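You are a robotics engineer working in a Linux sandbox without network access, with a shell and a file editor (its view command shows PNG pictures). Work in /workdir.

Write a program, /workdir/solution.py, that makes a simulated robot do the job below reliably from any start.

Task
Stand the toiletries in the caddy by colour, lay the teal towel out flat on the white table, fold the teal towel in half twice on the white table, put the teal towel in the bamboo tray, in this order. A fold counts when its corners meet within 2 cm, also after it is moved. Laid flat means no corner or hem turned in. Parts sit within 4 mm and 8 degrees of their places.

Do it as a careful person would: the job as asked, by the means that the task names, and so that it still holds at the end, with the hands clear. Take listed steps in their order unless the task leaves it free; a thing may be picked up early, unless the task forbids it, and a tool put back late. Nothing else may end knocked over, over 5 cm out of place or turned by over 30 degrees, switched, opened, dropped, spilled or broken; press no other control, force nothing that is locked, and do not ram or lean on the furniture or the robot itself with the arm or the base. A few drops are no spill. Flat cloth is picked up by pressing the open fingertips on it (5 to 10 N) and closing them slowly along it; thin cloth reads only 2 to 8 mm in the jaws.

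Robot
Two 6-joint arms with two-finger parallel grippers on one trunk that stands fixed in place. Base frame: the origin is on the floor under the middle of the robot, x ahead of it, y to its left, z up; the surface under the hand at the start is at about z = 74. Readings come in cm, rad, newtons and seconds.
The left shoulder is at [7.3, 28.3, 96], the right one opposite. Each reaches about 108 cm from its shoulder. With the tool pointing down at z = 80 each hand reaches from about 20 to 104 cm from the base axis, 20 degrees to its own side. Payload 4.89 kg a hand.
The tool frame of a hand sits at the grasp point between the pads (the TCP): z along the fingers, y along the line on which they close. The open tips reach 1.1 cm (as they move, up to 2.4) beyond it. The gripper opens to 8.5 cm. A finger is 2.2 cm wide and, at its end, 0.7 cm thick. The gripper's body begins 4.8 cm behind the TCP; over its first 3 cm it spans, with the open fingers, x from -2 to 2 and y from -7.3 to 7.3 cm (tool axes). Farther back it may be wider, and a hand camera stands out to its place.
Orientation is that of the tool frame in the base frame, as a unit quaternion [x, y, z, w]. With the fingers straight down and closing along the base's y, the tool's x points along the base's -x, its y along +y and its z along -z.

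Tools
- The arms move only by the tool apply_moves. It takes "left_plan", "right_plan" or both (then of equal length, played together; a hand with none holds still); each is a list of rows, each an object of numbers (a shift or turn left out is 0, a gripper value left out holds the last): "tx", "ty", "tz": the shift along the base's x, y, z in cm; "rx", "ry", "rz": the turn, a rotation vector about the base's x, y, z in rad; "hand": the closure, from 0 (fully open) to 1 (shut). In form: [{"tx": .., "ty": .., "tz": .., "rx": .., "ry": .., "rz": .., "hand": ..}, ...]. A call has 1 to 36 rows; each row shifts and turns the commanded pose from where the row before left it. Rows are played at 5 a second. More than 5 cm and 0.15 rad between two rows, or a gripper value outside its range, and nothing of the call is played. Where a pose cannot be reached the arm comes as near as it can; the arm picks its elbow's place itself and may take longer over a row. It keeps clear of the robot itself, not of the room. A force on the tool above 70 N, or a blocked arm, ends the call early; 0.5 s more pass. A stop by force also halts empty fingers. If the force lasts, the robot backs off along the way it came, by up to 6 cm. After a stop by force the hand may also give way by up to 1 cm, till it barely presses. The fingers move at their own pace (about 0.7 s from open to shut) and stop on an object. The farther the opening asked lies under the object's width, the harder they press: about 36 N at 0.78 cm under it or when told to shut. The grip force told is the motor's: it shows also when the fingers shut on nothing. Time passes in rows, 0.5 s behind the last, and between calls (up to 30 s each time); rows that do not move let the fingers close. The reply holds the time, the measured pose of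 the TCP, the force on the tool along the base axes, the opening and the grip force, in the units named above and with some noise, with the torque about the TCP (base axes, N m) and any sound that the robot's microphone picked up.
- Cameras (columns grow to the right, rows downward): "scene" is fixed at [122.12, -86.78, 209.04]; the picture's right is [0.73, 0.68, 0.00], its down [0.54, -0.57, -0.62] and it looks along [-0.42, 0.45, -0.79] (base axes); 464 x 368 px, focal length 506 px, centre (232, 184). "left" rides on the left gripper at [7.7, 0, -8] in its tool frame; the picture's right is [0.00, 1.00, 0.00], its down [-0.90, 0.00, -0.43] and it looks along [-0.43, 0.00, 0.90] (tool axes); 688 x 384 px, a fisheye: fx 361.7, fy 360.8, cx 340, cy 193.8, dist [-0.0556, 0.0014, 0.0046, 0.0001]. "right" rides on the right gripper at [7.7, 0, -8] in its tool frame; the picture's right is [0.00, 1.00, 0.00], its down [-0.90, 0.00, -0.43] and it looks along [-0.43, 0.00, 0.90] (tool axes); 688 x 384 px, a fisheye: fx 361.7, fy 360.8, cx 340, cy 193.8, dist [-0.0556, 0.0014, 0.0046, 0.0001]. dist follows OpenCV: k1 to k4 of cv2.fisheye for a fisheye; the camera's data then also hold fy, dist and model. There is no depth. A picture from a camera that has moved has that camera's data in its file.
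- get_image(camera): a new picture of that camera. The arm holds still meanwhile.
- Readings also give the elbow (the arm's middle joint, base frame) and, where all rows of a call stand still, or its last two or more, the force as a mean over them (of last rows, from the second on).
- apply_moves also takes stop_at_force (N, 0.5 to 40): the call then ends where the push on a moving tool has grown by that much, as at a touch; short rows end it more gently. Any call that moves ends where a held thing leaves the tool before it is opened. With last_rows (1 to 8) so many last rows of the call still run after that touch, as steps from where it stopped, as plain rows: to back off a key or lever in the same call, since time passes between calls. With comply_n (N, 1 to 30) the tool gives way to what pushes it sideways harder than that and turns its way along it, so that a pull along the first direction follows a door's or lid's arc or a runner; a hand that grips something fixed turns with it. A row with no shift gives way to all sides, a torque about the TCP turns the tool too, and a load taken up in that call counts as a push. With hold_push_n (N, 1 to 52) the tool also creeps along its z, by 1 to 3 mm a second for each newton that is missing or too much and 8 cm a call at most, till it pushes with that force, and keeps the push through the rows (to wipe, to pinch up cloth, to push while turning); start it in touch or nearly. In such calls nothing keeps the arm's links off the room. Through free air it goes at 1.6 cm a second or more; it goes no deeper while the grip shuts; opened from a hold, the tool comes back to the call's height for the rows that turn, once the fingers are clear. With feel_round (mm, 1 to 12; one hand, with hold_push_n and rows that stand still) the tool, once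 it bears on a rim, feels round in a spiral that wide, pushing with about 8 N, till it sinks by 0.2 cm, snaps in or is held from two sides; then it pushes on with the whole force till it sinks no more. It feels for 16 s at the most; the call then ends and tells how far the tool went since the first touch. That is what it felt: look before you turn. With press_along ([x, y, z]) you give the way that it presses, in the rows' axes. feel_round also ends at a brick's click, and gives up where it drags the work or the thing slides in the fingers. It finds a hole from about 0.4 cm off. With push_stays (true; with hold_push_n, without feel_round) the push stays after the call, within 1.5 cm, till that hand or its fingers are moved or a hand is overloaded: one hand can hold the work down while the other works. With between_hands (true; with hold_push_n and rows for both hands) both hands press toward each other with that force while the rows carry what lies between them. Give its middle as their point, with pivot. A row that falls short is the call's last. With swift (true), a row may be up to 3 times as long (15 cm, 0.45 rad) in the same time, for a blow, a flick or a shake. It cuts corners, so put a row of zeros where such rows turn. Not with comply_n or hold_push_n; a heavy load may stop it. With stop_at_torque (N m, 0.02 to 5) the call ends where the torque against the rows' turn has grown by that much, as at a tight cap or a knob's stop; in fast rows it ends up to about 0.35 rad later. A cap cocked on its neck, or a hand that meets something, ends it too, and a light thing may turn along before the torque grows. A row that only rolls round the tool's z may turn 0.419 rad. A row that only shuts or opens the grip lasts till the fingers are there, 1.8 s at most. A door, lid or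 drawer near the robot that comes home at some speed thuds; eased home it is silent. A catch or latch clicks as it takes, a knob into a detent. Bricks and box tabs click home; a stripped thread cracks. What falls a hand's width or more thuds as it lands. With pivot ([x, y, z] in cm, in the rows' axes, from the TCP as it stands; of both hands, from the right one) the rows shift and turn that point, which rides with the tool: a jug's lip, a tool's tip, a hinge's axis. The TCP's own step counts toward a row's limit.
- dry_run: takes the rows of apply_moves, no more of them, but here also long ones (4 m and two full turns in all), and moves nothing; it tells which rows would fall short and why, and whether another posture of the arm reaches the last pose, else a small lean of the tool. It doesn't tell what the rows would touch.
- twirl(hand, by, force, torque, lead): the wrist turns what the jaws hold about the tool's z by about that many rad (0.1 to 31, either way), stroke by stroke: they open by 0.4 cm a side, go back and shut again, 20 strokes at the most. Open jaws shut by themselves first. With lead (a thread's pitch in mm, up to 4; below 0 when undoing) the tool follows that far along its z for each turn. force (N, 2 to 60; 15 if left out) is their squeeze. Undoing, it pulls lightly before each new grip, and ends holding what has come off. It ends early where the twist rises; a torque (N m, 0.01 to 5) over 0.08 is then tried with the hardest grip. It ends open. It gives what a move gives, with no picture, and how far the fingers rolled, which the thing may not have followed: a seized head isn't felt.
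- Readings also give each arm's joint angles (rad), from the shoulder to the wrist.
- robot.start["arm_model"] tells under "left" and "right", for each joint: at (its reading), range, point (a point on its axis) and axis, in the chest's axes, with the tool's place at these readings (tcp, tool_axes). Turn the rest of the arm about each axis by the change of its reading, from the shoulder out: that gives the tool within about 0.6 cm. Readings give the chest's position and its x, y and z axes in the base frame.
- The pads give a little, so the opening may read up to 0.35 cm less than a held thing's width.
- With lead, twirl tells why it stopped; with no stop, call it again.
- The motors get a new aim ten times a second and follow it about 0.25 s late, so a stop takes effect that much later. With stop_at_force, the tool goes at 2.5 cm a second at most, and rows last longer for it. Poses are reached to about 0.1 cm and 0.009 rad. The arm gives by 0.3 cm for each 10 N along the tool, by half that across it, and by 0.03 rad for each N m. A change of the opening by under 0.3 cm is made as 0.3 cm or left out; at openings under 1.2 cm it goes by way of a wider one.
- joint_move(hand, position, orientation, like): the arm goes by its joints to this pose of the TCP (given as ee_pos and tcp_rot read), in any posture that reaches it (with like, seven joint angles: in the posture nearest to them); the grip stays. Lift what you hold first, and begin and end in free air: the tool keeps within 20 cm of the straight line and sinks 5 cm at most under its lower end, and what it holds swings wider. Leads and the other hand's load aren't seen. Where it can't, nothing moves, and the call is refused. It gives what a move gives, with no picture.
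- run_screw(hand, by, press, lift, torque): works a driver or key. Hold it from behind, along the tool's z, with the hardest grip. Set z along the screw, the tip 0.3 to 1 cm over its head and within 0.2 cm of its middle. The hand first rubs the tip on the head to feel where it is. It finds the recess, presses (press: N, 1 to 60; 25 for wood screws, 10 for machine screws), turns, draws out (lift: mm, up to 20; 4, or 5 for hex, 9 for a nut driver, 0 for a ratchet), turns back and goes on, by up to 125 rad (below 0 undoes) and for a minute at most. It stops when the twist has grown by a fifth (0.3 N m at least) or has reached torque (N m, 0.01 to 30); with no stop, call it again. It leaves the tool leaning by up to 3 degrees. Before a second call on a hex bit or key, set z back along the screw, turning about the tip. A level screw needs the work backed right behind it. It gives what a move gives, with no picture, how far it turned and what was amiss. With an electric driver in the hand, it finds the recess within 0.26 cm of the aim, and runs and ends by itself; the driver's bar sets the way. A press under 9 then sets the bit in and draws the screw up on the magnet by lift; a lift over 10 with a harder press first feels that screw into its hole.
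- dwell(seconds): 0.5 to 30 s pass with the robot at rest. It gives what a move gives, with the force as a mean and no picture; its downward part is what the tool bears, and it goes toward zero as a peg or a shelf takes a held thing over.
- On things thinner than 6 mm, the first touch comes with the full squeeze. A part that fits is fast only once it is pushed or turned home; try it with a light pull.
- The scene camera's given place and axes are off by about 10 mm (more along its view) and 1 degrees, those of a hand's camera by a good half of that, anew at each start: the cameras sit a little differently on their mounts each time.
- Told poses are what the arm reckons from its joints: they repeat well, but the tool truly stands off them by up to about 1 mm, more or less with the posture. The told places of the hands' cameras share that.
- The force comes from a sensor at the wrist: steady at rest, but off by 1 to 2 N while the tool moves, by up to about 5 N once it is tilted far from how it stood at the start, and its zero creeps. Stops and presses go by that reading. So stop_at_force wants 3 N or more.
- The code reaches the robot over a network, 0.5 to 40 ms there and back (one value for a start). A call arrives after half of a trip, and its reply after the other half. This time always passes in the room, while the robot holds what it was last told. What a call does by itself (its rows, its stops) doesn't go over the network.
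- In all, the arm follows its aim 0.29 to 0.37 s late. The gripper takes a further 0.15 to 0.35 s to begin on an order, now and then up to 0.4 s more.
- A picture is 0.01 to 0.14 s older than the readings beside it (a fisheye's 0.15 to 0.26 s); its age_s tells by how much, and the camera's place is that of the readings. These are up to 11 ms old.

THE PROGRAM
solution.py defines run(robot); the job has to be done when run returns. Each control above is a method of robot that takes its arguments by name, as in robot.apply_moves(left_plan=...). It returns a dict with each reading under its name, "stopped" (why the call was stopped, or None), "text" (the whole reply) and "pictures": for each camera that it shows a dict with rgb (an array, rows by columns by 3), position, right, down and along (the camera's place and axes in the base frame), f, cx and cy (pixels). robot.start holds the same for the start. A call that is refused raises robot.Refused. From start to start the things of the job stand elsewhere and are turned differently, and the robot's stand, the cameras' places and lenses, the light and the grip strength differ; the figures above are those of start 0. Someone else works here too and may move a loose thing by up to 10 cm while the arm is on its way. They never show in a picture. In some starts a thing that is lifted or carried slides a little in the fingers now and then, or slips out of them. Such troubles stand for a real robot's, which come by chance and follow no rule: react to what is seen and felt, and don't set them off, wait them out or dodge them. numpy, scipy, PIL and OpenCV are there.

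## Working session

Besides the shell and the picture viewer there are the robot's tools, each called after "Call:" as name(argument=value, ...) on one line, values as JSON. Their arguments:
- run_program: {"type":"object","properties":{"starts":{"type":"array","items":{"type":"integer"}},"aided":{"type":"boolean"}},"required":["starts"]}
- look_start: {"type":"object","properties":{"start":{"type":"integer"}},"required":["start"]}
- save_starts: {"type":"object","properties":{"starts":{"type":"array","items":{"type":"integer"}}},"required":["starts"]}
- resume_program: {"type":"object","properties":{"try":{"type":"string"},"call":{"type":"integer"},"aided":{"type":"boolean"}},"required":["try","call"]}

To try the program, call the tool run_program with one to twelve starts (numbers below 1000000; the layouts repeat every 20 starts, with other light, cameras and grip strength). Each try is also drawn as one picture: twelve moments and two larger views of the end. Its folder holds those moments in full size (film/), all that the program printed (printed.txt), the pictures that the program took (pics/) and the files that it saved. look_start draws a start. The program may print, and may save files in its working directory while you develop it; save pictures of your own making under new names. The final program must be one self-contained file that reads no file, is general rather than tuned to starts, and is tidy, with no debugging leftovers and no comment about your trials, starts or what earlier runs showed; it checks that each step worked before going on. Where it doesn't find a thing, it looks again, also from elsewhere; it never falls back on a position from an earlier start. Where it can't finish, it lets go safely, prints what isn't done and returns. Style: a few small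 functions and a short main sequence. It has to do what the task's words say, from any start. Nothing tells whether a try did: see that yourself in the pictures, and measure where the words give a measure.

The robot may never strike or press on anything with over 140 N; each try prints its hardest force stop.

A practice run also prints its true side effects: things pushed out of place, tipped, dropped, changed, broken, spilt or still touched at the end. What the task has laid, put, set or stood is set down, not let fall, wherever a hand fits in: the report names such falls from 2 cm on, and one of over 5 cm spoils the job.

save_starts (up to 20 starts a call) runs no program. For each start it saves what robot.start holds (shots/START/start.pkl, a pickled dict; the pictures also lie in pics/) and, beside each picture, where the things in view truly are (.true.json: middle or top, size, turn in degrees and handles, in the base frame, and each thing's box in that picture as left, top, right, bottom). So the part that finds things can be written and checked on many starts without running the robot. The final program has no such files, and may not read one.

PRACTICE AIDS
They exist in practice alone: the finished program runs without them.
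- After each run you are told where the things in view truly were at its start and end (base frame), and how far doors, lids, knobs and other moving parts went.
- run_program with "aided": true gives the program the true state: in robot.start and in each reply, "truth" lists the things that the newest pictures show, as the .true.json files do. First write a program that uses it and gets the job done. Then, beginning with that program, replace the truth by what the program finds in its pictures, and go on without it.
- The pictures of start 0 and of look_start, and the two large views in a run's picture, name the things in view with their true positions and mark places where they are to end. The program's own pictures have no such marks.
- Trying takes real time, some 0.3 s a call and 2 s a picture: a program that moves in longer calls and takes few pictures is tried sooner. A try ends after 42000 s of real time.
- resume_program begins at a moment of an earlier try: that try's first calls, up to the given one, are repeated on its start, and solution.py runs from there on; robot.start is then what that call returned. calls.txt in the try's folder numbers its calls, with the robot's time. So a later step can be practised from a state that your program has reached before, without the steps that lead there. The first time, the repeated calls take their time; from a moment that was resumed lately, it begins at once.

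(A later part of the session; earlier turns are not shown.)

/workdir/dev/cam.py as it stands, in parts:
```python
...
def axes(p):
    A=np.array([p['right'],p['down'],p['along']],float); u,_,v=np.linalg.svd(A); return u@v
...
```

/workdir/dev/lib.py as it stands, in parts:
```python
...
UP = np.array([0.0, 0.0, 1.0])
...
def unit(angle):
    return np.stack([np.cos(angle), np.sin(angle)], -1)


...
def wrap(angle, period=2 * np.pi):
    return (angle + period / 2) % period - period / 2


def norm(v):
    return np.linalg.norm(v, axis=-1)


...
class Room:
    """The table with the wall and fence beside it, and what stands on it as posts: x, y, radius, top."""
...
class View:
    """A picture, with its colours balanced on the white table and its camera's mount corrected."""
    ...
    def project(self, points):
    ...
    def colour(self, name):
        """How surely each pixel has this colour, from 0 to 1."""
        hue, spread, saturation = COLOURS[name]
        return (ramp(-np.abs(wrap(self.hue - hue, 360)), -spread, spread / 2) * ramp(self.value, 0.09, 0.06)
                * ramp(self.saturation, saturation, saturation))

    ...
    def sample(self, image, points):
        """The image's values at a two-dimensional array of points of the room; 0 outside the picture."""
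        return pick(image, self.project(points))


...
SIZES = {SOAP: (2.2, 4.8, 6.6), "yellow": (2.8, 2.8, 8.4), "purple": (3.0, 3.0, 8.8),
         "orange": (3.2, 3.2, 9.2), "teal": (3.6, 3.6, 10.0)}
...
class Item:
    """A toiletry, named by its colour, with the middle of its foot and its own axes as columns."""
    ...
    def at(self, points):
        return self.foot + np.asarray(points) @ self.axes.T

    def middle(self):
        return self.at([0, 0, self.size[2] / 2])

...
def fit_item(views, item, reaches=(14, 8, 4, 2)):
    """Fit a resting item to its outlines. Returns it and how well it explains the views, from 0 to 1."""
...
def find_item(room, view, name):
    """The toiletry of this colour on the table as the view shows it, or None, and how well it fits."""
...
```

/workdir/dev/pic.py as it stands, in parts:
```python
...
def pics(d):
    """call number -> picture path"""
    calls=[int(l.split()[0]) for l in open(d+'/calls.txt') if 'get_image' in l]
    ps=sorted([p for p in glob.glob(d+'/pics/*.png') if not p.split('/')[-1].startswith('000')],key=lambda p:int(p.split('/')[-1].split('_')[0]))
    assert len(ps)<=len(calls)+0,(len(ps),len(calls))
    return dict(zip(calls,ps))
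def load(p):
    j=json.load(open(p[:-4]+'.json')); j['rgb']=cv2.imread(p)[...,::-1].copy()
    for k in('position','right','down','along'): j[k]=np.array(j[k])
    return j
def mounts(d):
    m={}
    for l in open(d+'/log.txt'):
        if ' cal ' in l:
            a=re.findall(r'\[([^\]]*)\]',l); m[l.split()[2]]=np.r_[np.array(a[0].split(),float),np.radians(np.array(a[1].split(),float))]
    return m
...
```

View /workdir/dev/m1.png

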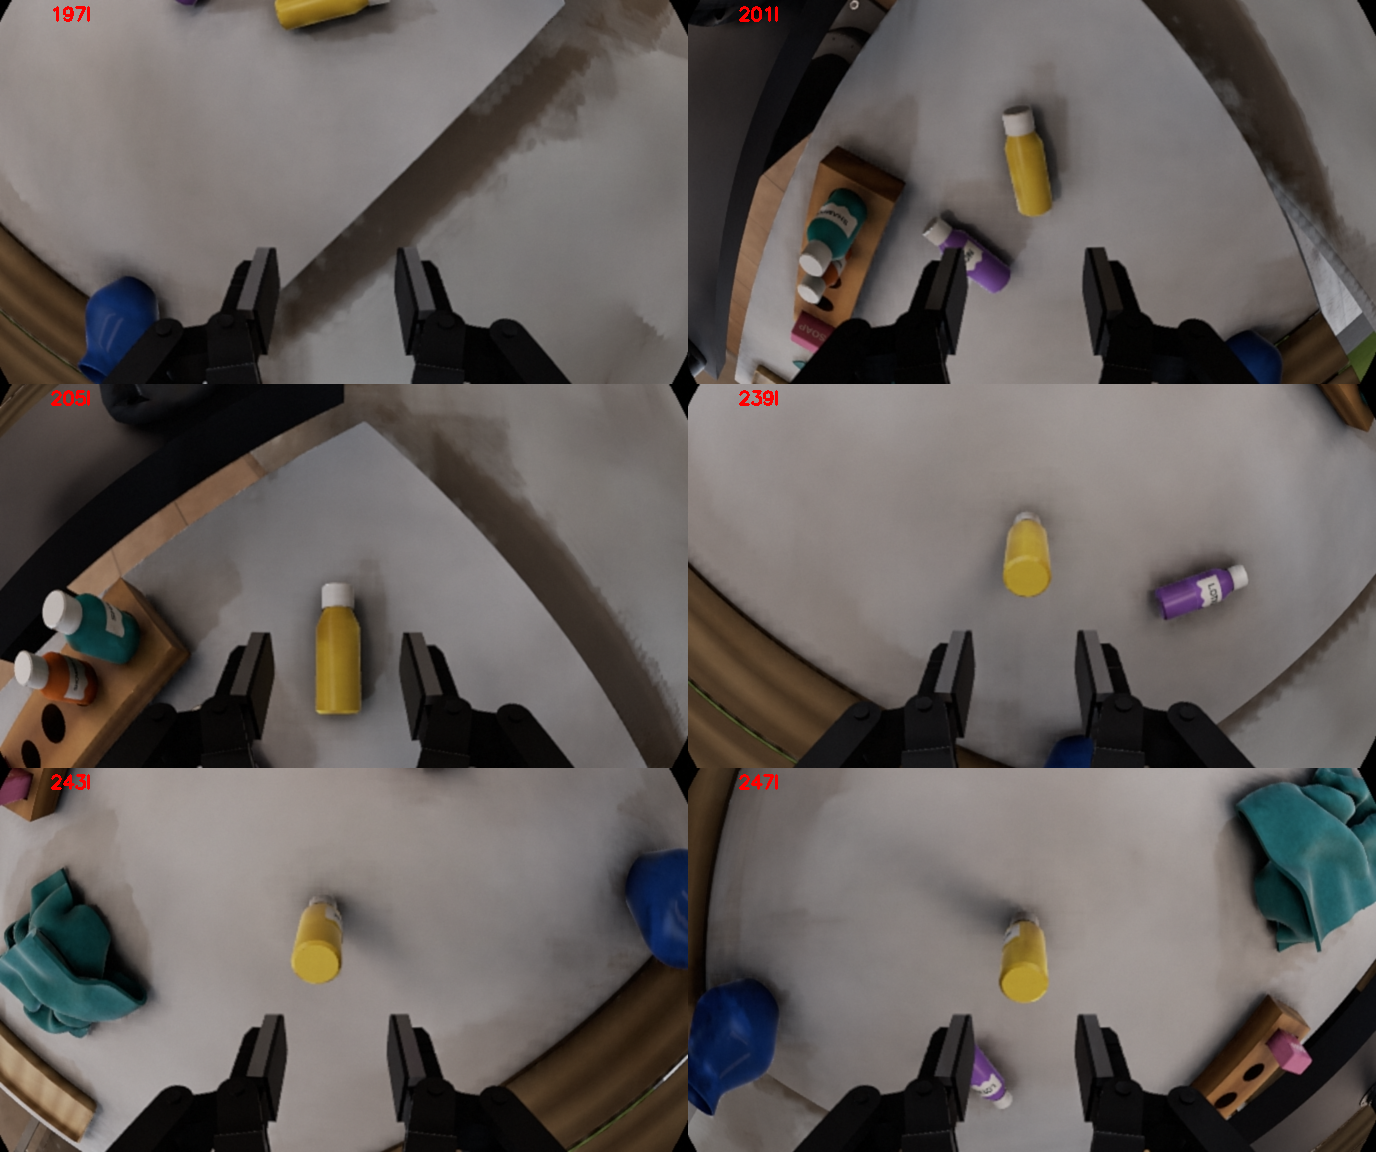

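```bash
cd /workdir; cat dev/t_l.py; cat dev/data.py; grep -h -B2 -A2 " lies " runs/*/log.txt | cut -c1-150 | head -150
```

```text
from lib import *
from data import *
import time
np.set_printoptions(precision=1,suppress=True,linewidth=200)
def setup(i):
    T=truth(i); room=Room(); tb=np.array(T['white table']['top'][:2]); room.low,room.high=tb-[34,59],tb+[34,59]
    set_caddy(room,np.r_[T['caddy']['centre'][:2],np.radians(T['caddy']['yaw'])]); room.posts['vase']=np.array([[*(tb+[25,45]),7,89.5]])
    room.tray=np.r_[tb+[-15,-37.5],0]; room.posts['tray']=tray_posts(room.tray)
    for k in SIZES: remember(room,k,seat(room,k))
    a=Arms.__new__(Arms); a.room=room; a.pose={h:np.array(ASIDE[h],float) for h in BOTH}
    return a,T,tb
if __name__=='__main__':
  for i in (0,7,10):
    a,T,tb=setup(i); c=np.array(T['teal towel']['own_corners'][2]); t0=time.time()
    a.pose[RIGHT]=np.r_[c[:2],75,0.7,0]
    w=lay_ways(a,[RIGHT],[0],0,45,18); print(i,tb,w and w[RIGHT][[1,-1]].round(1).tolist(),round(time.time()-t0,1))
    for L,H in ((25,38),(40,23)):
      for sg in (1,-1):
        t0=time.time(); a.pose={LEFT:np.array([60,tb[1]-8+L/2,95,.7*sg,0]),RIGHT:np.array([60,tb[1]-8-L/2,95,-.7*sg,0])}
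        w=lay_ways(a,BOTH[::sg],[np.pi/4+(sg<0)*np.pi,-np.pi/4+(sg<0)*np.pi],L-3.3,H,L); print('   ',L,sg,w and {h[0]:x[[1,-1]].round(1).tolist() for h,x in w.items()},round(time.time()-t0,1))
import glob, json, numpy as np, cv2
def load(path):
    d=json.load(open(path[:-4]+'.json')); d={k:(np.array(v) if isinstance(v,list) else v) for k,v in d.items()}
    d['rgb']=cv2.imread(path)[:,:,::-1].copy(); return d
def truth(i):
    T={}
    for c in ('scene','left','right'):
        for t in json.load(open(f'/workdir/shots/{i%20}/pics/000_{c}.true.json'))['things']: T.setdefault(t['name'],{}).update(t)
    return T
def pics(run,i,cam=''): return sorted(glob.glob(f'/workdir/runs/{run}_start{i}/pics/*{cam}.png'))
NAMES={'teal':'shampoo miniature','orange':'shower gel miniature','purple':'lotion miniature','yellow':'after-sun miniature','pink':'wrapped soap'}
68/98    hand 0.48 [-0.02  0.    0.09] 1.3 [ 0.12 -0.03 -0.64] [ 0.09 -0.03 -0.55]
68/98    aim (array([ 0.01, -0.02,  5.1 ]), 0, 0.0)
69/103    down -0.11 [-1.1  2.   1.7] stopped in row 20 (left hand): the force on the tool changed by as much as was asked; the commanded pose now lie
71/106    end True (array([ 0.01, -0.02,  0.8 ]), 0, 0.0)
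77/113 yellow [ 0.08  0.06 -0.  ] gap 1.6 [61.98 33.86 78.2  -1.31  0.  ] [53.74 21.48 78.6  -1.31  0.  ] 2.8
--
100/144    hand 0.39 [ 0.07  0.02 -0.12] 0.6 [-0.05 -0.19  0.11] [-0.07 -0.21 -0.01]
100/144    aim (array([-0.09,  0.04,  4.6 ]), 0, '')
101/148    down 0.4 [-0.4  0.3  0.7] stopped in row 18 (left hand): the force on the tool changed by as much as was asked; the commanded pose now lies
103/151    end True (array([-0.09,  0.04,  0.8 ]), 0, '')
109/160 purple [ 0.08  0.05 -0.  ] gap 1.6 [75.98 38.15 78.2  -1.31  0.2 ] [53.5  26.42 78.6  -1.31  0.2 ] 3.0
--
132/191    hand 0.07 [ 0.18  0.   -0.02] 1.3 [-0.04 -0.06  0.06] [-0.02 -0.16  0.04]
132/191    aim (array([-0.1 ,  0.01,  4.6 ]), 0, '')
133/195    down 0.41 [-0.9  0.1  1.4] stopped in row 18 (left hand): the force on the tool changed by as much as was asked; the commanded pose now lie
135/198    end True (array([-0.1 ,  0.01,  0.8 ]), 0, '')
141/206 orange [0.05 0.   0.  ] gap 1.6 [38.05 17.   78.2  -1.05  0.  ] [53.22 31.44 78.6  -1.05  0.  ] 3.2
--
164/236    hand 0.41 [-0.01  0.02  0.07] 0.2 [ 0.06 -0.2  -0.04] [ 0.04 -0.19  0.03]
164/236    aim (array([-0.11, -0.03,  4.6 ]), 0, '')
165/241    down 0.38 [-0.2 -0.1  1.3] stopped in row 19 (left hand): the force on the tool changed by as much as was asked; the commanded pose now lie
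167/245    end True (array([-0.11, -0.03,  0.8 ]), 0, '')
173/252 teal [0.06 0.   0.  ] gap 1.6 [44.26 26.5  78.2  -1.05  0.  ] [52.97 36.42 78.6  -1.05  0.  ] 3.6
--
196/281    hand 0.26 [-0.11  0.01  0.26] 0.4 [ 0.15 -0.16 -0.27] [ 0.12 -0.11 -0.01]
196/281    aim (array([-0.02, -0.18,  4.6 ]), 0, '')
197/286    down 0.39 [ 0.  -0.1  0.8] stopped in row 18 (left hand): the force on the tool changed by as much as was asked; the commanded pose now lie
199/289    end True (array([-0.12, -0.07,  0.8 ]), 0, '')
202/293 wall 298
--
68/89    hand 0.19 [-0.21 -0.    0.05] 1.1 [ 0.06 -0.02 -0.07] [ 0.06 -0.16 -0.02]
68/89    aim (array([-0.3 , -0.03,  4.6 ]), 0, 0.0)
69/91    down 3.23 [ 0.  -0.5  0.1] stopped in row 6 (left hand): the force on the tool changed by as much as was asked; the commanded pose now lies o
70/98 !! stopped stopped in row 3 (left hand): it sank and bears again, or is held from two sides; the commanded pose is now the measured one
70/98    feel 0.4 [ 0.2 -0.4 -0.9] time: 97.8
--
152/224    hand 0.06 [-0.12  0.   -0.01] 0.9 [0.13 0.02 0.01] [0.07 0.02 0.01]
152/224    aim (array([-0.1, -0.1,  4.6]), 0, '')
153/228    down 0.44 [ 0.8 -0.6  0.2] stopped in row 18 (left hand): the force on the tool changed by as much as was asked; the commanded pose now lie
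155/231    end True (array([-0.1, -0.1,  0.8]), 0, '')
161/238 orange [ 0.02  0.12 -0.  ] gap 1.6 [54.02 11.62 78.2   0.    0.  ] [34.07 24.82 78.6   1.05  0.  ] 3.2
--
184/265    hand 0.21 [-0.    0.02 -0.05] 3.5 [ 0.05  0.   -0.42] [ 0.08  0.02 -0.47]
184/265    aim (array([ 0.1 , -0.29,  5.1 ]), 0, '')
185/268    down 2.55 [ 0.1 -0.2 -1. ] stopped in row 10 (left hand): the force on the tool changed by as much as was asked; the commanded pose now lie
186/287    feel -0.13 [ 1.9 -2.6  7.4] time: 287.4
left_ee_pos: [33.78, 24.7, 81.44]
--
68/93    hand 0.42 [-0.04  0.02  0.3 ] 0.8 [ 0.14  0.11 -0.29] [0.09 0.05 0.01]
68/93    aim (array([-0.12, -0.21,  4.6 ]), 0, 0.0)
69/95    down 3.19 [-0.1  0.   0.7] stopped in row 7 (left hand): the force on the tool changed by as much as was asked; the commanded pose now lies o
70/112    feel 2.48 [ 0.2 -4.9  5.9] time: 111.8
left_ee_pos: [38.01, 26.59, 83.48]
--
68/97    hand 0.32 [0.03 0.   0.01] 0.4 [-0.1   0.2  -0.08] [-0.08  0.2  -0.07]
68/97    aim (array([ 0.01, -0.23,  4.6 ]), 0, 0.0)
69/99    down 3.21 [-0.6  0.7  1.5] stopped in row 7 (left hand): the force on the tool changed by as much as was asked; the commanded pose now lies o
70/105 !! stopped stopped in row 3 (left hand): it sank and bears again, or is held from two sides; the commanded pose is now the measured one
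70/105    feel 0.41 [-0.4  0.2  1.8] time: 104.6
--
104/152    hand 0.31 [ 0.06 -0.   -0.07] 2.3 [ 0.11 -0.05  0.02] tilt2 [ 0.12 -0.05 -0.05] tilt2
104/152    aim (array([-0.1 , -0.01,  4.5 ]), 2, '')
105/156    down 0.4 [ 0.3 -0.1  0.7] stopped in row 18 (left hand): the force on the tool changed by as much as was asked; the commanded pose now lies
107/160    end True (array([-0.1 , -0.01,  0.8 ]), 0, '')
116/172 purple [-0.05  0.07 -0.  ] gap 1.6 [48.25 48.97 78.2   0.52 -0.2 ] [51.29 38.07 78.6   0.   -0.2 ] 3.0
--
139/202    hand 0.21 [ 0.13 -0.01 -0.21] 2.8 [ 0.05 -0.01  0.24] tilt2 [ 0.1  -0.    0.03] tilt2
139/202    aim (array([-0.1, -0. ,  4.6]), 2, '')
140/206    down 0.43 [ 1.5  0.1 -0.3] stopped in row 18 (left hand): the force on the tool changed by as much as was asked; the commanded pose now lie
142/210    end True (array([-0.1, -0. ,  0.8]), 0, '')
148/216 orange [-0.01 -0.01 -0.  ] gap 1.6 [37.49 20.89 78.2   0.    0.  ] [46.3  38.19 78.6   0.    0.  ] 3.2
--
171/245    hand 0.39 [-0.1  -0.02  0.21] 4.2 [ 0.13 -0.1  -1.64] tilt2 [ 0.12 -0.09 -1.42] tilt2
171/245    aim (array([-0.6,  0.1,  5.9]), 2, '')
172/248    down 1.8 [0.3 0.1 0.5] stopped in row 12 (left hand): the force on the tool changed by as much as was asked; the commanded pose now lies on
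173/265    feel 1.64 [0.6 3.  7.2] time: 265.3
left_ee_pos: [46.14, 38.29, 83.97]
--
68/92    hand 0.57 [ 0.02  0.01 -0.01] 2.1 [ 0.23 -0.03 -0.37] [ 0.21 -0.05 -0.38]
68/92    aim (array([0.13, 0.19, 5.  ]), 0, 0.0)
69/94    down 2.79 [-0.3  0.5  2. ] stopped in row 8 (left hand): the force on the tool changed by as much as was asked; the commanded pose now lies o
70/101 !! stopped stopped in row 3 (left hand): it sank and bears again, or is held from two sides; the commanded pose is now the measured one
70/101    feel 0.03 [ 0.  -0.1  0.2] time: 100.8
--
101/140    hand 0.18 [ 0.04 -0.01  0.05] 0.8 [-0.02 -0.15  0.01] [-0.02 -0.13  0.06]
101/140    aim (array([ 0.15, -0.02,  4.5 ]), 0, '')
102/144    down 0.4 [-0.3  0.2  1. ] stopped in row 18 (left hand): the force on the tool changed by as much as was asked; the commanded pose now lies
104/147    end True (array([ 0.05, -0.  ,  0.8 ]), 0, '')
110/154 purple [-0.02 -0.   -0.  ] gap 1.6 [45.98 39.8  78.2  -1.05  0.  ] [44.12 20.29 78.6  -1.05  0.  ] 3.0
--
133/184    hand 0.09 [ 0.16 -0.   -0.01] 1.1 [ 0.02 -0.01 -0.  ] [ 0.06 -0.07 -0.01]
133/184    aim (array([0.01, 0.1 , 4.6 ]), 0, '')
134/188    down 0.38 [-0.8 -0.2  1.6] stopped in row 18 (left hand): the force on the tool changed by as much as was asked; the commanded pose now lie
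136/191    end True (array([0. , 0. , 0.8]), 0, '')
142/198 orange [0.02 0.   0.  ] gap 1.6 [70.02 40.9  78.2  -1.05  0.  ] [44.83 15.31 78.6  -1.05  0.  ] 3.2
--
165/230    hand 0.26 [ 0.    0.02 -0.08] 0.2 [-0.06 -0.05  0.05] [-0.08 -0.05 -0.03]
165/230    aim (array([ 0.05, -0.01,  4.6 ]), 0, '')
166/234    down 0.41 [ 0.4 -0.3  1.2] stopped in row 18 (left hand): the force on the tool changed by as much as was asked; the commanded pose now lie
168/237    end True (array([-0.05,  0.  ,  0.8 ]), 0, '')
174/244 teal [-0.02  0.05  0.  ] gap 1.6 [65.38 16.15 78.2  -1.05  0.  ] [45.5  10.39 78.6  -1.05  0.  ] 3.6
--
226/314    hand 0.0 [0. 0. 0.] 25.4 [ 0.09 -0.04 -0.04] tilt25 [ 0.09 -0.04 -0.04] tilt25
226/314    aim (array([ 9.04, -6.83, 26.1 ]), 25, '')
229/331    down 9.34 [0.  0.4 0.8] stopped in row 16 (left hand): the force on the tool changed by as much as was asked; the commanded pose now lies o
230/348    feel 9.28 [-0.7  0.9  7. ] time: 348.1
left_ee_pos: [47.95, 13.92, 90.28]
--
68/88    hand 0.23 [-0.05 -0.    0.22] 0.5 [ 0.2   0.13 -0.25] [ 0.12  0.14 -0.03]
68/88    aim (array([ 0.04, -0.2 ,  4.6 ]), 0, 178.0)
69/90    down 3.18 [ 0.3 -0.3 -0.5] stopped in row 6 (left hand): the force on the tool changed by as much as was asked; the commanded pose now lies o
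70/97 !! stopped stopped in row 3 (left hand): it sank and bears again, or is held from two sides; the commanded pose is now the measured one
70/97    feel 0.36 [-0.3 -0.2  0.4] time: 96.8
--
107/146    hand 0.32 [ 0.07  0.01 -0.07] 0.5 [-0.02 -0.02  0.04] [-0.02 -0.05 -0.03]
107/146    aim (array([-0.08,  0.03,  4.6 ]), 0, '')
108/150    down 0.38 [ 0.5 -0.3 -0.1] stopped in row 17 (left hand): the force on the tool changed by as much as was asked; the commanded pose now lie
110/154    end True (array([-0.08,  0.03,  0.8 ]), 0, '')
116/162 purple [ 0.08  0.07 -0.  ] gap 1.6 [44.78 41.47 78.2   0.    0.  ] [31.39 33.04 78.6   1.05  0.  ] 3.0
--
139/190    hand 0.33 [ 0.1  -0.03 -0.25] 0.9 [-0.06  0.04  0.25] [-0.06  0.08  0.  ]
139/190    aim (array([0. , 0. , 4.6]), 0, '')
140/194    down 0.39 [ 0.2 -0.1 -0.1] stopped in row 18 (left hand): the force on the tool changed by as much as was asked; the commanded pose now lie
142/198    end True (array([ 0.11, -0.09,  0.8 ]), 0, '')
148/205 orange [0.07 0.11 0.  ] gap 1.6 [39.67 21.11 78.2   0.    0.2 ] [31.78 38.02 78.6   1.05  0.2 ] 3.2
--
171/233    hand 0.41 [-0.01  0.01  0.13] 3.1 [ 0.11  0.03 -1.09] [ 0.11  0.02 -0.96]
171/233    aim (array([ 0.21, -0.32,  5.6 ]), 0, '')
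172/238    down -0.6 [ 0.6  0.4 -0.4] stopped in row 21 (left hand): the force on the tool changed by as much as was asked; the commanded pose now lie
174/242    end True (array([ 0.09, -0.13,  0.8 ]), 0, '')
180/249 teal [0.03 0.13 0.  ] gap 1.55 [39.93 31.23 78.2   0.    0.  ] [32.2  43.02 78.6   1.05  0.  ] 3.6
--
203/279    hand 0.22 [ 0.02 -0.01  0.02] 0.1 [ 0.07  0.16 -0.02] [0.06 0.17 0.  ]
203/279    aim (array([ 0.17, -0.06,  4.6 ]), 0, '')
204/283    down 0.4 [ 0.5 -0.1  0.2] stopped in row 18 (left hand): the force on the tool changed by as much as was asked; the commanded pose now lies
206/287    end True (array([ 0.07, -0.07,  0.8 ]), 0, '')
209/290 wall 307
--
68/95    hand 0.28 [-0.26 -0.    0.13] 1.2 [-0.03 -0.12 -0.08] [-0.05  0.06  0.05]
68/95    aim (array([ 0.05, -0.05,  4.6 ]), 0, 0.0)
69/99    down 0.42 [0.6 0.1 1.6] stopped in row 18 (left hand): the force on the tool changed by as much as was asked; the commanded pose now lies on 
71/102    end True (array([ 0.05, -0.05,  0.8 ]), 0, 0.0)
77/110 yellow [ 0.08  0.04 -0.  ] gap 1.59 [59.58 21.64 78.2  -1.05  0.  ] [41.47 18.01 78.6  -1.05  0.  ] 2.8
--
100/139    hand 0.36 [ 0.13 -0.02 -0.17] 1.1 [ 0.06 -0.07  0.18] [ 0.1  -0.11  0.01]
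100/139    aim (array([-0.18, -0.1 ,  4.6 ]), 0, '')
101/144    down 0.41 [0.4 0.4 0.3] stopped in row 18 (left hand): the force on the tool changed by as much as was asked; the commanded pose now lies o
103/147    end True (array([-0.09, -0.11,  0.8 ]), 0, '')
109/154 purple [ 0.07  0.09 -0.  ] gap 1.6 [51.57 35.29 78.2  -1.05  0.  ] [40.97 23.02 78.6  -1.05  0.  ] 3.0
--
```

```bash
cd /workdir; grep -E "^[0-9/]+ (pink|yellow|purple|orange|teal) lies" runs/*/log.txt | cut -c1-170; grep -c "left the tool" /dev/null; for r in 031 033 039 041 042; do for f in runs/${r}_start*/log.txt; do awk '/PAR|cloth/{exit} /left the tool/{n++} END{printf "%d ", n}' $f; done; echo; done
```

```text
runs/011_start18/log.txt:139/228 yellow lies [-0.04  0.16 -0.  ] tilt90 gap 1.6 [43.22 12.68 75.14 -1.13  0.8 ] [56.    9.   77.4  -1.5  -0.77]
runs/011_start18/log.txt:197/351 purple lies [0.01 0.07 0.  ] tilt90 gap 1.6 [75.18 12.91 74.98 -2.55 -0.6 ] [77.    2.   77.4  -3.    0.97]
runs/011_start18/log.txt:212/386 purple lies [ 0.05 -0.02  0.  ] tilt90 gap -3.91 [80.77  5.01 74.9   0.17  0.4 ] [77.   -5.   77.4   0.   -1.17]
runs/011_start8/log.txt:125/230 purple lies [-0.01  0.1   0.  ] tilt90 gap -2.83 [53.09 48.85 74.9   1.88  0.4 ] [49.   23.   77.4   2.   -1.17]
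runs/011_start9/log.txt:88/150 purple lies [-0.06  0.    0.  ] tilt90 gap 1.6 [61.97 -3.   75.14 -2.02  0.8 ] [63.    9.   77.4  -2.   -0.77]
runs/012_start1/log.txt:238/339 yellow lies [ 0.19 -0.06 -0.  ] tilt90 gap 1.55 [46.83 31.86 74.82 -0.66 -0.4 ] [55.   10.   77.4  -1.    1.17]
runs/013_start18/log.txt:245/372 purple lies [-0.04 -0.02  0.  ] tilt90 gap 1.6 [72.72  7.11 74.9  -0.33  0.  ] [55.  15.  74.9 -0.5  0. ]
runs/013_start18/log.txt:264/403 purple lies [ 0.06 -0.03  0.  ] tilt90 gap 1.6 [55.88 14.66 75.14 -0.5   0.8 ] [65.   25.   77.4  -1.   -0.77]
runs/013_start18/log.txt:301/466 purple lies [-0.01  0.06  0.  ] tilt90 gap 1.6 [61.38 22.77 75.14 -1.15  0.8 ] [65.    5.   77.4  -1.5  -0.77]
runs/014_start21/log.txt:224/338 yellow lies [-0.03  0.01 -0.  ] tilt90 gap 1.6 [55.62 44.72 74.8   1.76 -0.3   0.  ] [55.  10.  74.8  1.5 -0.3  0. ]
runs/014_start21/log.txt:243/377 yellow lies [-0.19 -2.04 -0.  ] tilt90 gap 1.6 [54.77  9.46 75.14 -1.64  0.8   0.  ] [70.   10.   77.4  -1.5  -0.77  0.  ]
runs/014_start27/log.txt:238/357 yellow lies [ 0.11  0.02 -0.  ] tilt90 gap 1.55 [38.81 31.39 75.14 -1.82  0.8   0.  ] [60.   15.   77.4  -2.   -0.77  0.  ]
runs/031_start60/log.txt:221/305 purple lies [-0.01  0.13  0.  ] tilt90 gap 1.6 [76.61 41.45 74.9   1.39 -0.3   0.  ] [65.   5.  74.9  1.5 -0.3  0. ]
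runs/031_start60/log.txt:240/344 purple lies [-0.01  0.16  0.  ] tilt90 gap 1.6 [65.02  5.16 75.14  1.5   0.8   0.  ] [70.   20.   77.4   1.5  -0.77  0.  ]
runs/031_start60/log.txt:263/382 purple lies [0.12 0.25 0.  ] tilt90 gap 1.6 [66.09  4.35 75.14  1.53  0.8   0.  ] [70.   20.   77.4   1.5  -0.77  0.  ]
runs/041_start72/log.txt:286/377 orange lies [-0.08  0.19  0.  ] tilt90 gap 1.55 [61.43 34.53 75.   -1.31 -0.4   0.  ] [60.   15.   77.4  -1.5   1.17  0.  ]
runs/041_start75/log.txt:217/329 yellow lies [ 0.02 -0.03 -0.  ] tilt90 gap 1.35 [71.6  33.21 74.98  2.71 -0.6   0.  ] [60.   15.   77.4   1.    0.97  0.  ]
runs/041_start75/log.txt:255/397 yellow lies [-0.04 -0.06 -0.  ] tilt90 gap 1.6 [62.9  13.19 75.14 -0.6   0.8   0.  ] [55.   30.   77.4  -1.   -0.77  0.  ]
runs/042_start87/log.txt:201/297 yellow lies [ 1.87 -1.23 -0.  ] tilt90 gap 1.6 [36.92 39.25 75.14 -0.64  0.8   0.  ] [60.   15.   77.4   0.5  -0.77  0.  ]
runs/042_start87/log.txt:224/334 purple lies [ 0.07 -0.01  0.  ] tilt90 gap 1.6 [39.16 29.62 74.9  -0.07  0.3   0.  ] [55.  30.  74.9 -0.5  0.3  0. ]
runs/042_start87/log.txt:347/510 purple lies [0.06 0.08 0.  ] tilt90 gap 1.6 [54.94 30.09 75.14  2.63  0.8   0.  ] [70.   25.   77.4   2.   -0.77  0.  ]
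0
0 0 0 0 0 0 1 0 2 0 0 0 
0 
0 
0 1 0 0 0 0 0 1 2 2 0 2 
0 0 1 0 1 0 0 1 0 0 0 2 
```

```bash
cd /workdir; cat > dev/t_27.py <<'EOF'
import sys; sys.path.insert(0,'/workdir/dev')
from pic import *
import lib; from lib import *
lib.log=lambda *a:None
np.set_printoptions(precision=2,suppress=True,linewidth=200)
for f in sorted(glob.glob('/workdir/runs/*/log.txt')):
    d=f[:-8]
    for l in open(f):
        m=re.match(r'(\d+)/\d+ (\w+) lies \[([^\]]*)\].* gap \S+ \[([^\]]*)\]',l)
        if not m or m[2]=='pink': continue
        try: P=pics(d); M=mounts(d)
        except Exception as e: print(d,e); continue
        c,name=int(m[1]),m[2]; err=np.array(m[3].split(),float); pose=np.array(m[4].split(),float)
        room=Room(); room.caddy=np.array([0,0,0.]); room.high=room.high+10
        ks=[k for k in P if k<=c][-2:]+[k for k in P if k>c][:1]
        V=[View(load(P[k]),M['left']) for k in ks]
        it=find_item(room,V[1],name)[0]
        if it is None: print(d,c,'none'); continue
        # truth middle
        cands=[pose[:2]+s*(SIZES[name][2]/2-3.4)*unit(pose[3])-err[:2] for s in (1,-1)]
        other=Item(name,it.at([0,0,0.8*it.size[2]]),it.axes*[1,-1,-1])
        hyp=sorted((it,other),key=lambda h:min(norm(h.middle()[:2]-t) for t in cands))
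        cap=np.outer((0.88,0.92,0.96),[0,0,it.size[2]])[None]; o=[]
        for v in V:
            r=[fit_item([v],h) for h in hyp]
            b=[v.sample(v.rgb.min(2),h.at(cap)+0.7*UP).mean() for h,_ in r]
            ray=v.position-it.middle()
            o.append(f"{r[0][1]:.2f}/{r[1][1]:.2f} b {b[0]:.2f}/{b[1]:.2f} ax {ray@hyp[0].axes[:,2]/norm(ray):+.1f}")
        print(d[-11:],c,name[:3],' | '.join(o))
EOF
python dev/t_27.py
```

```text
Traceback (most recent call last):
  File "/workdir/dev/t_27.py", line 17, in <module>
    it=find_item(room,V[1],name)[0]
                      ~^^^
IndexError: list index out of range
```

```bash
cd /workdir; sed -i 's/^        it=find_item(room,V\[1\]/        if len(V)<3: print(d,"no pics"); continue\n&/' dev/t_27.py; python dev/t_27.py; df -h /workdir | tail -1
```

```text
/workdir/runs/011_start18 no pics
/workdir/runs/011_start18 no pics
/workdir/runs/011_start18 no pics
/workdir/runs/011_start8 no pics
/workdir/runs/011_start9 no pics
/workdir/runs/012_start1 no pics
/workdir/runs/013_start18 no pics
/workdir/runs/013_start18 no pics
/workdir/runs/013_start18 no pics
014_start21 224 yel 0.71/0.63 b 1.18/0.56 ax -0.5 | 0.77/0.65 b 1.29/0.70 ax +0.0 | 0.70/0.54 b 1.21/0.62 ax -0.6
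014_start21 243 yel 0.71/0.57 b 1.19/0.80 ax -0.2 | 0.69/0.67 b 1.14/0.94 ax +0.4 | 0.77/0.55 b 1.26/0.82 ax -0.1
014_start27 238 yel 0.68/0.59 b 1.20/0.57 ax -0.4 | 0.74/0.62 b 1.19/0.61 ax -0.4 | 0.72/0.62 b 1.16/0.80 ax +0.1
031_start60 221 pur 0.82/0.54 b 1.30/0.71 ax -0.4 | 0.88/0.58 b 0.94/0.77 ax +0.0 | 0.70/0.56 b 1.47/0.74 ax -0.6
031_start60 240 pur 0.83/0.57 b 1.24/0.75 ax -0.3 | 0.68/0.62 b 1.28/0.91 ax +0.3 | 0.84/0.58 b 0.99/0.80 ax +0.0
031_start60 263 pur 0.73/0.70 b 1.23/0.98 ax +0.5 | 0.68/0.64 b 1.03/0.86 ax +0.4 | 0.81/0.59 b 0.94/0.78 ax +0.0
041_start72 286 ora 0.88/0.62 b 1.18/0.49 ax -0.6 | 0.77/0.70 b 1.13/0.87 ax +0.4 | 0.69/0.64 b 0.89/0.93 ax +0.6
041_start75 217 yel 0.76/0.64 b 1.07/0.52 ax -0.5 | 0.71/0.60 b 1.21/0.61 ax -0.4 | 0.57/0.52 b 0.92/0.68 ax +0.7
041_start75 255 yel 0.57/0.52 b 1.21/0.73 ax -0.3 | 0.62/0.48 b 1.10/0.68 ax -0.4 | 0.58/0.51 b 1.23/0.83 ax +0.1
042_start87 201 yel 0.49/0.40 b 0.00/0.86 ax +0.1 | 0.67/0.79 b 1.15/1.01 ax +0.5 | 0.93/0.64 b 1.22/0.87 ax -0.1
042_start87 224 pur 0.77/0.62 b 1.21/0.77 ax -0.0 | 0.78/0.46 b 1.14/0.88 ax -0.2 | 0.63/0.52 b 1.19/0.80 ax +0.2
042_start87 347 pur 0.66/0.82 b 0.74/1.28 ax -0.2 | 0.59/0.58 b 0.92/1.11 ax -0.5 | 0.48/0.68 b 0.80/1.10 ax -0.2
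/dev/vda        252G  7.3G   74G   9% /
```

```bash
cd /workdir; cat > dev/t_28.py <<'EOF'
import sys; sys.path.insert(0,'/workdir/dev')
from pic import *
import lib; from lib import *
lib.log=lambda *a:None
np.set_printoptions(precision=2,suppress=True,linewidth=200)
out=[]
for f in sorted(glob.glob('/workdir/runs/04[12]*/log.txt')):
    d=f[:-8]; P=pics(d); M=mounts(d)
    for l in open(f):
        m=re.match(r'(\d+)/\d+ pink \[([^\]]*)\].* gap \S+ \[([^\]]*)\]',l)
        if not m: continue
        c=int(m[1]); pose=np.array(m[3].split(),float)
        for k in [k for k in P if k<=c][-2:]:
            v=View(load(P[k]),M['left']); x,y=v.project(pose[:3]).astype(int)
            pale=(np.abs(wrap(v.hue-330,360))<25)&(v.saturation>0.055)
            im=v.picture['rgb'][...,::-1].copy(); im2=im.copy(); im2[pale]=(0,255,255); im2[pale&(v.value>1.05)]=(0,255,0); im2[v.colour('pink')>.5]=(0,0,255)
            out.append(cv2.resize(np.hstack([np.pad(i,((200,200),(200,200),(0,0)))[y+100:y+300,x+100:x+300] for i in (im,im2)]),(256,128)))
        break
while len(out)%6: out.append(out[0]*0)
cv2.imwrite('/workdir/dev/m.png',np.vstack([np.hstack(out[i:i+6]) for i in range(0,len(out),6)]))
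EOF
python dev/t_28.py
```

```text
(no output)
```

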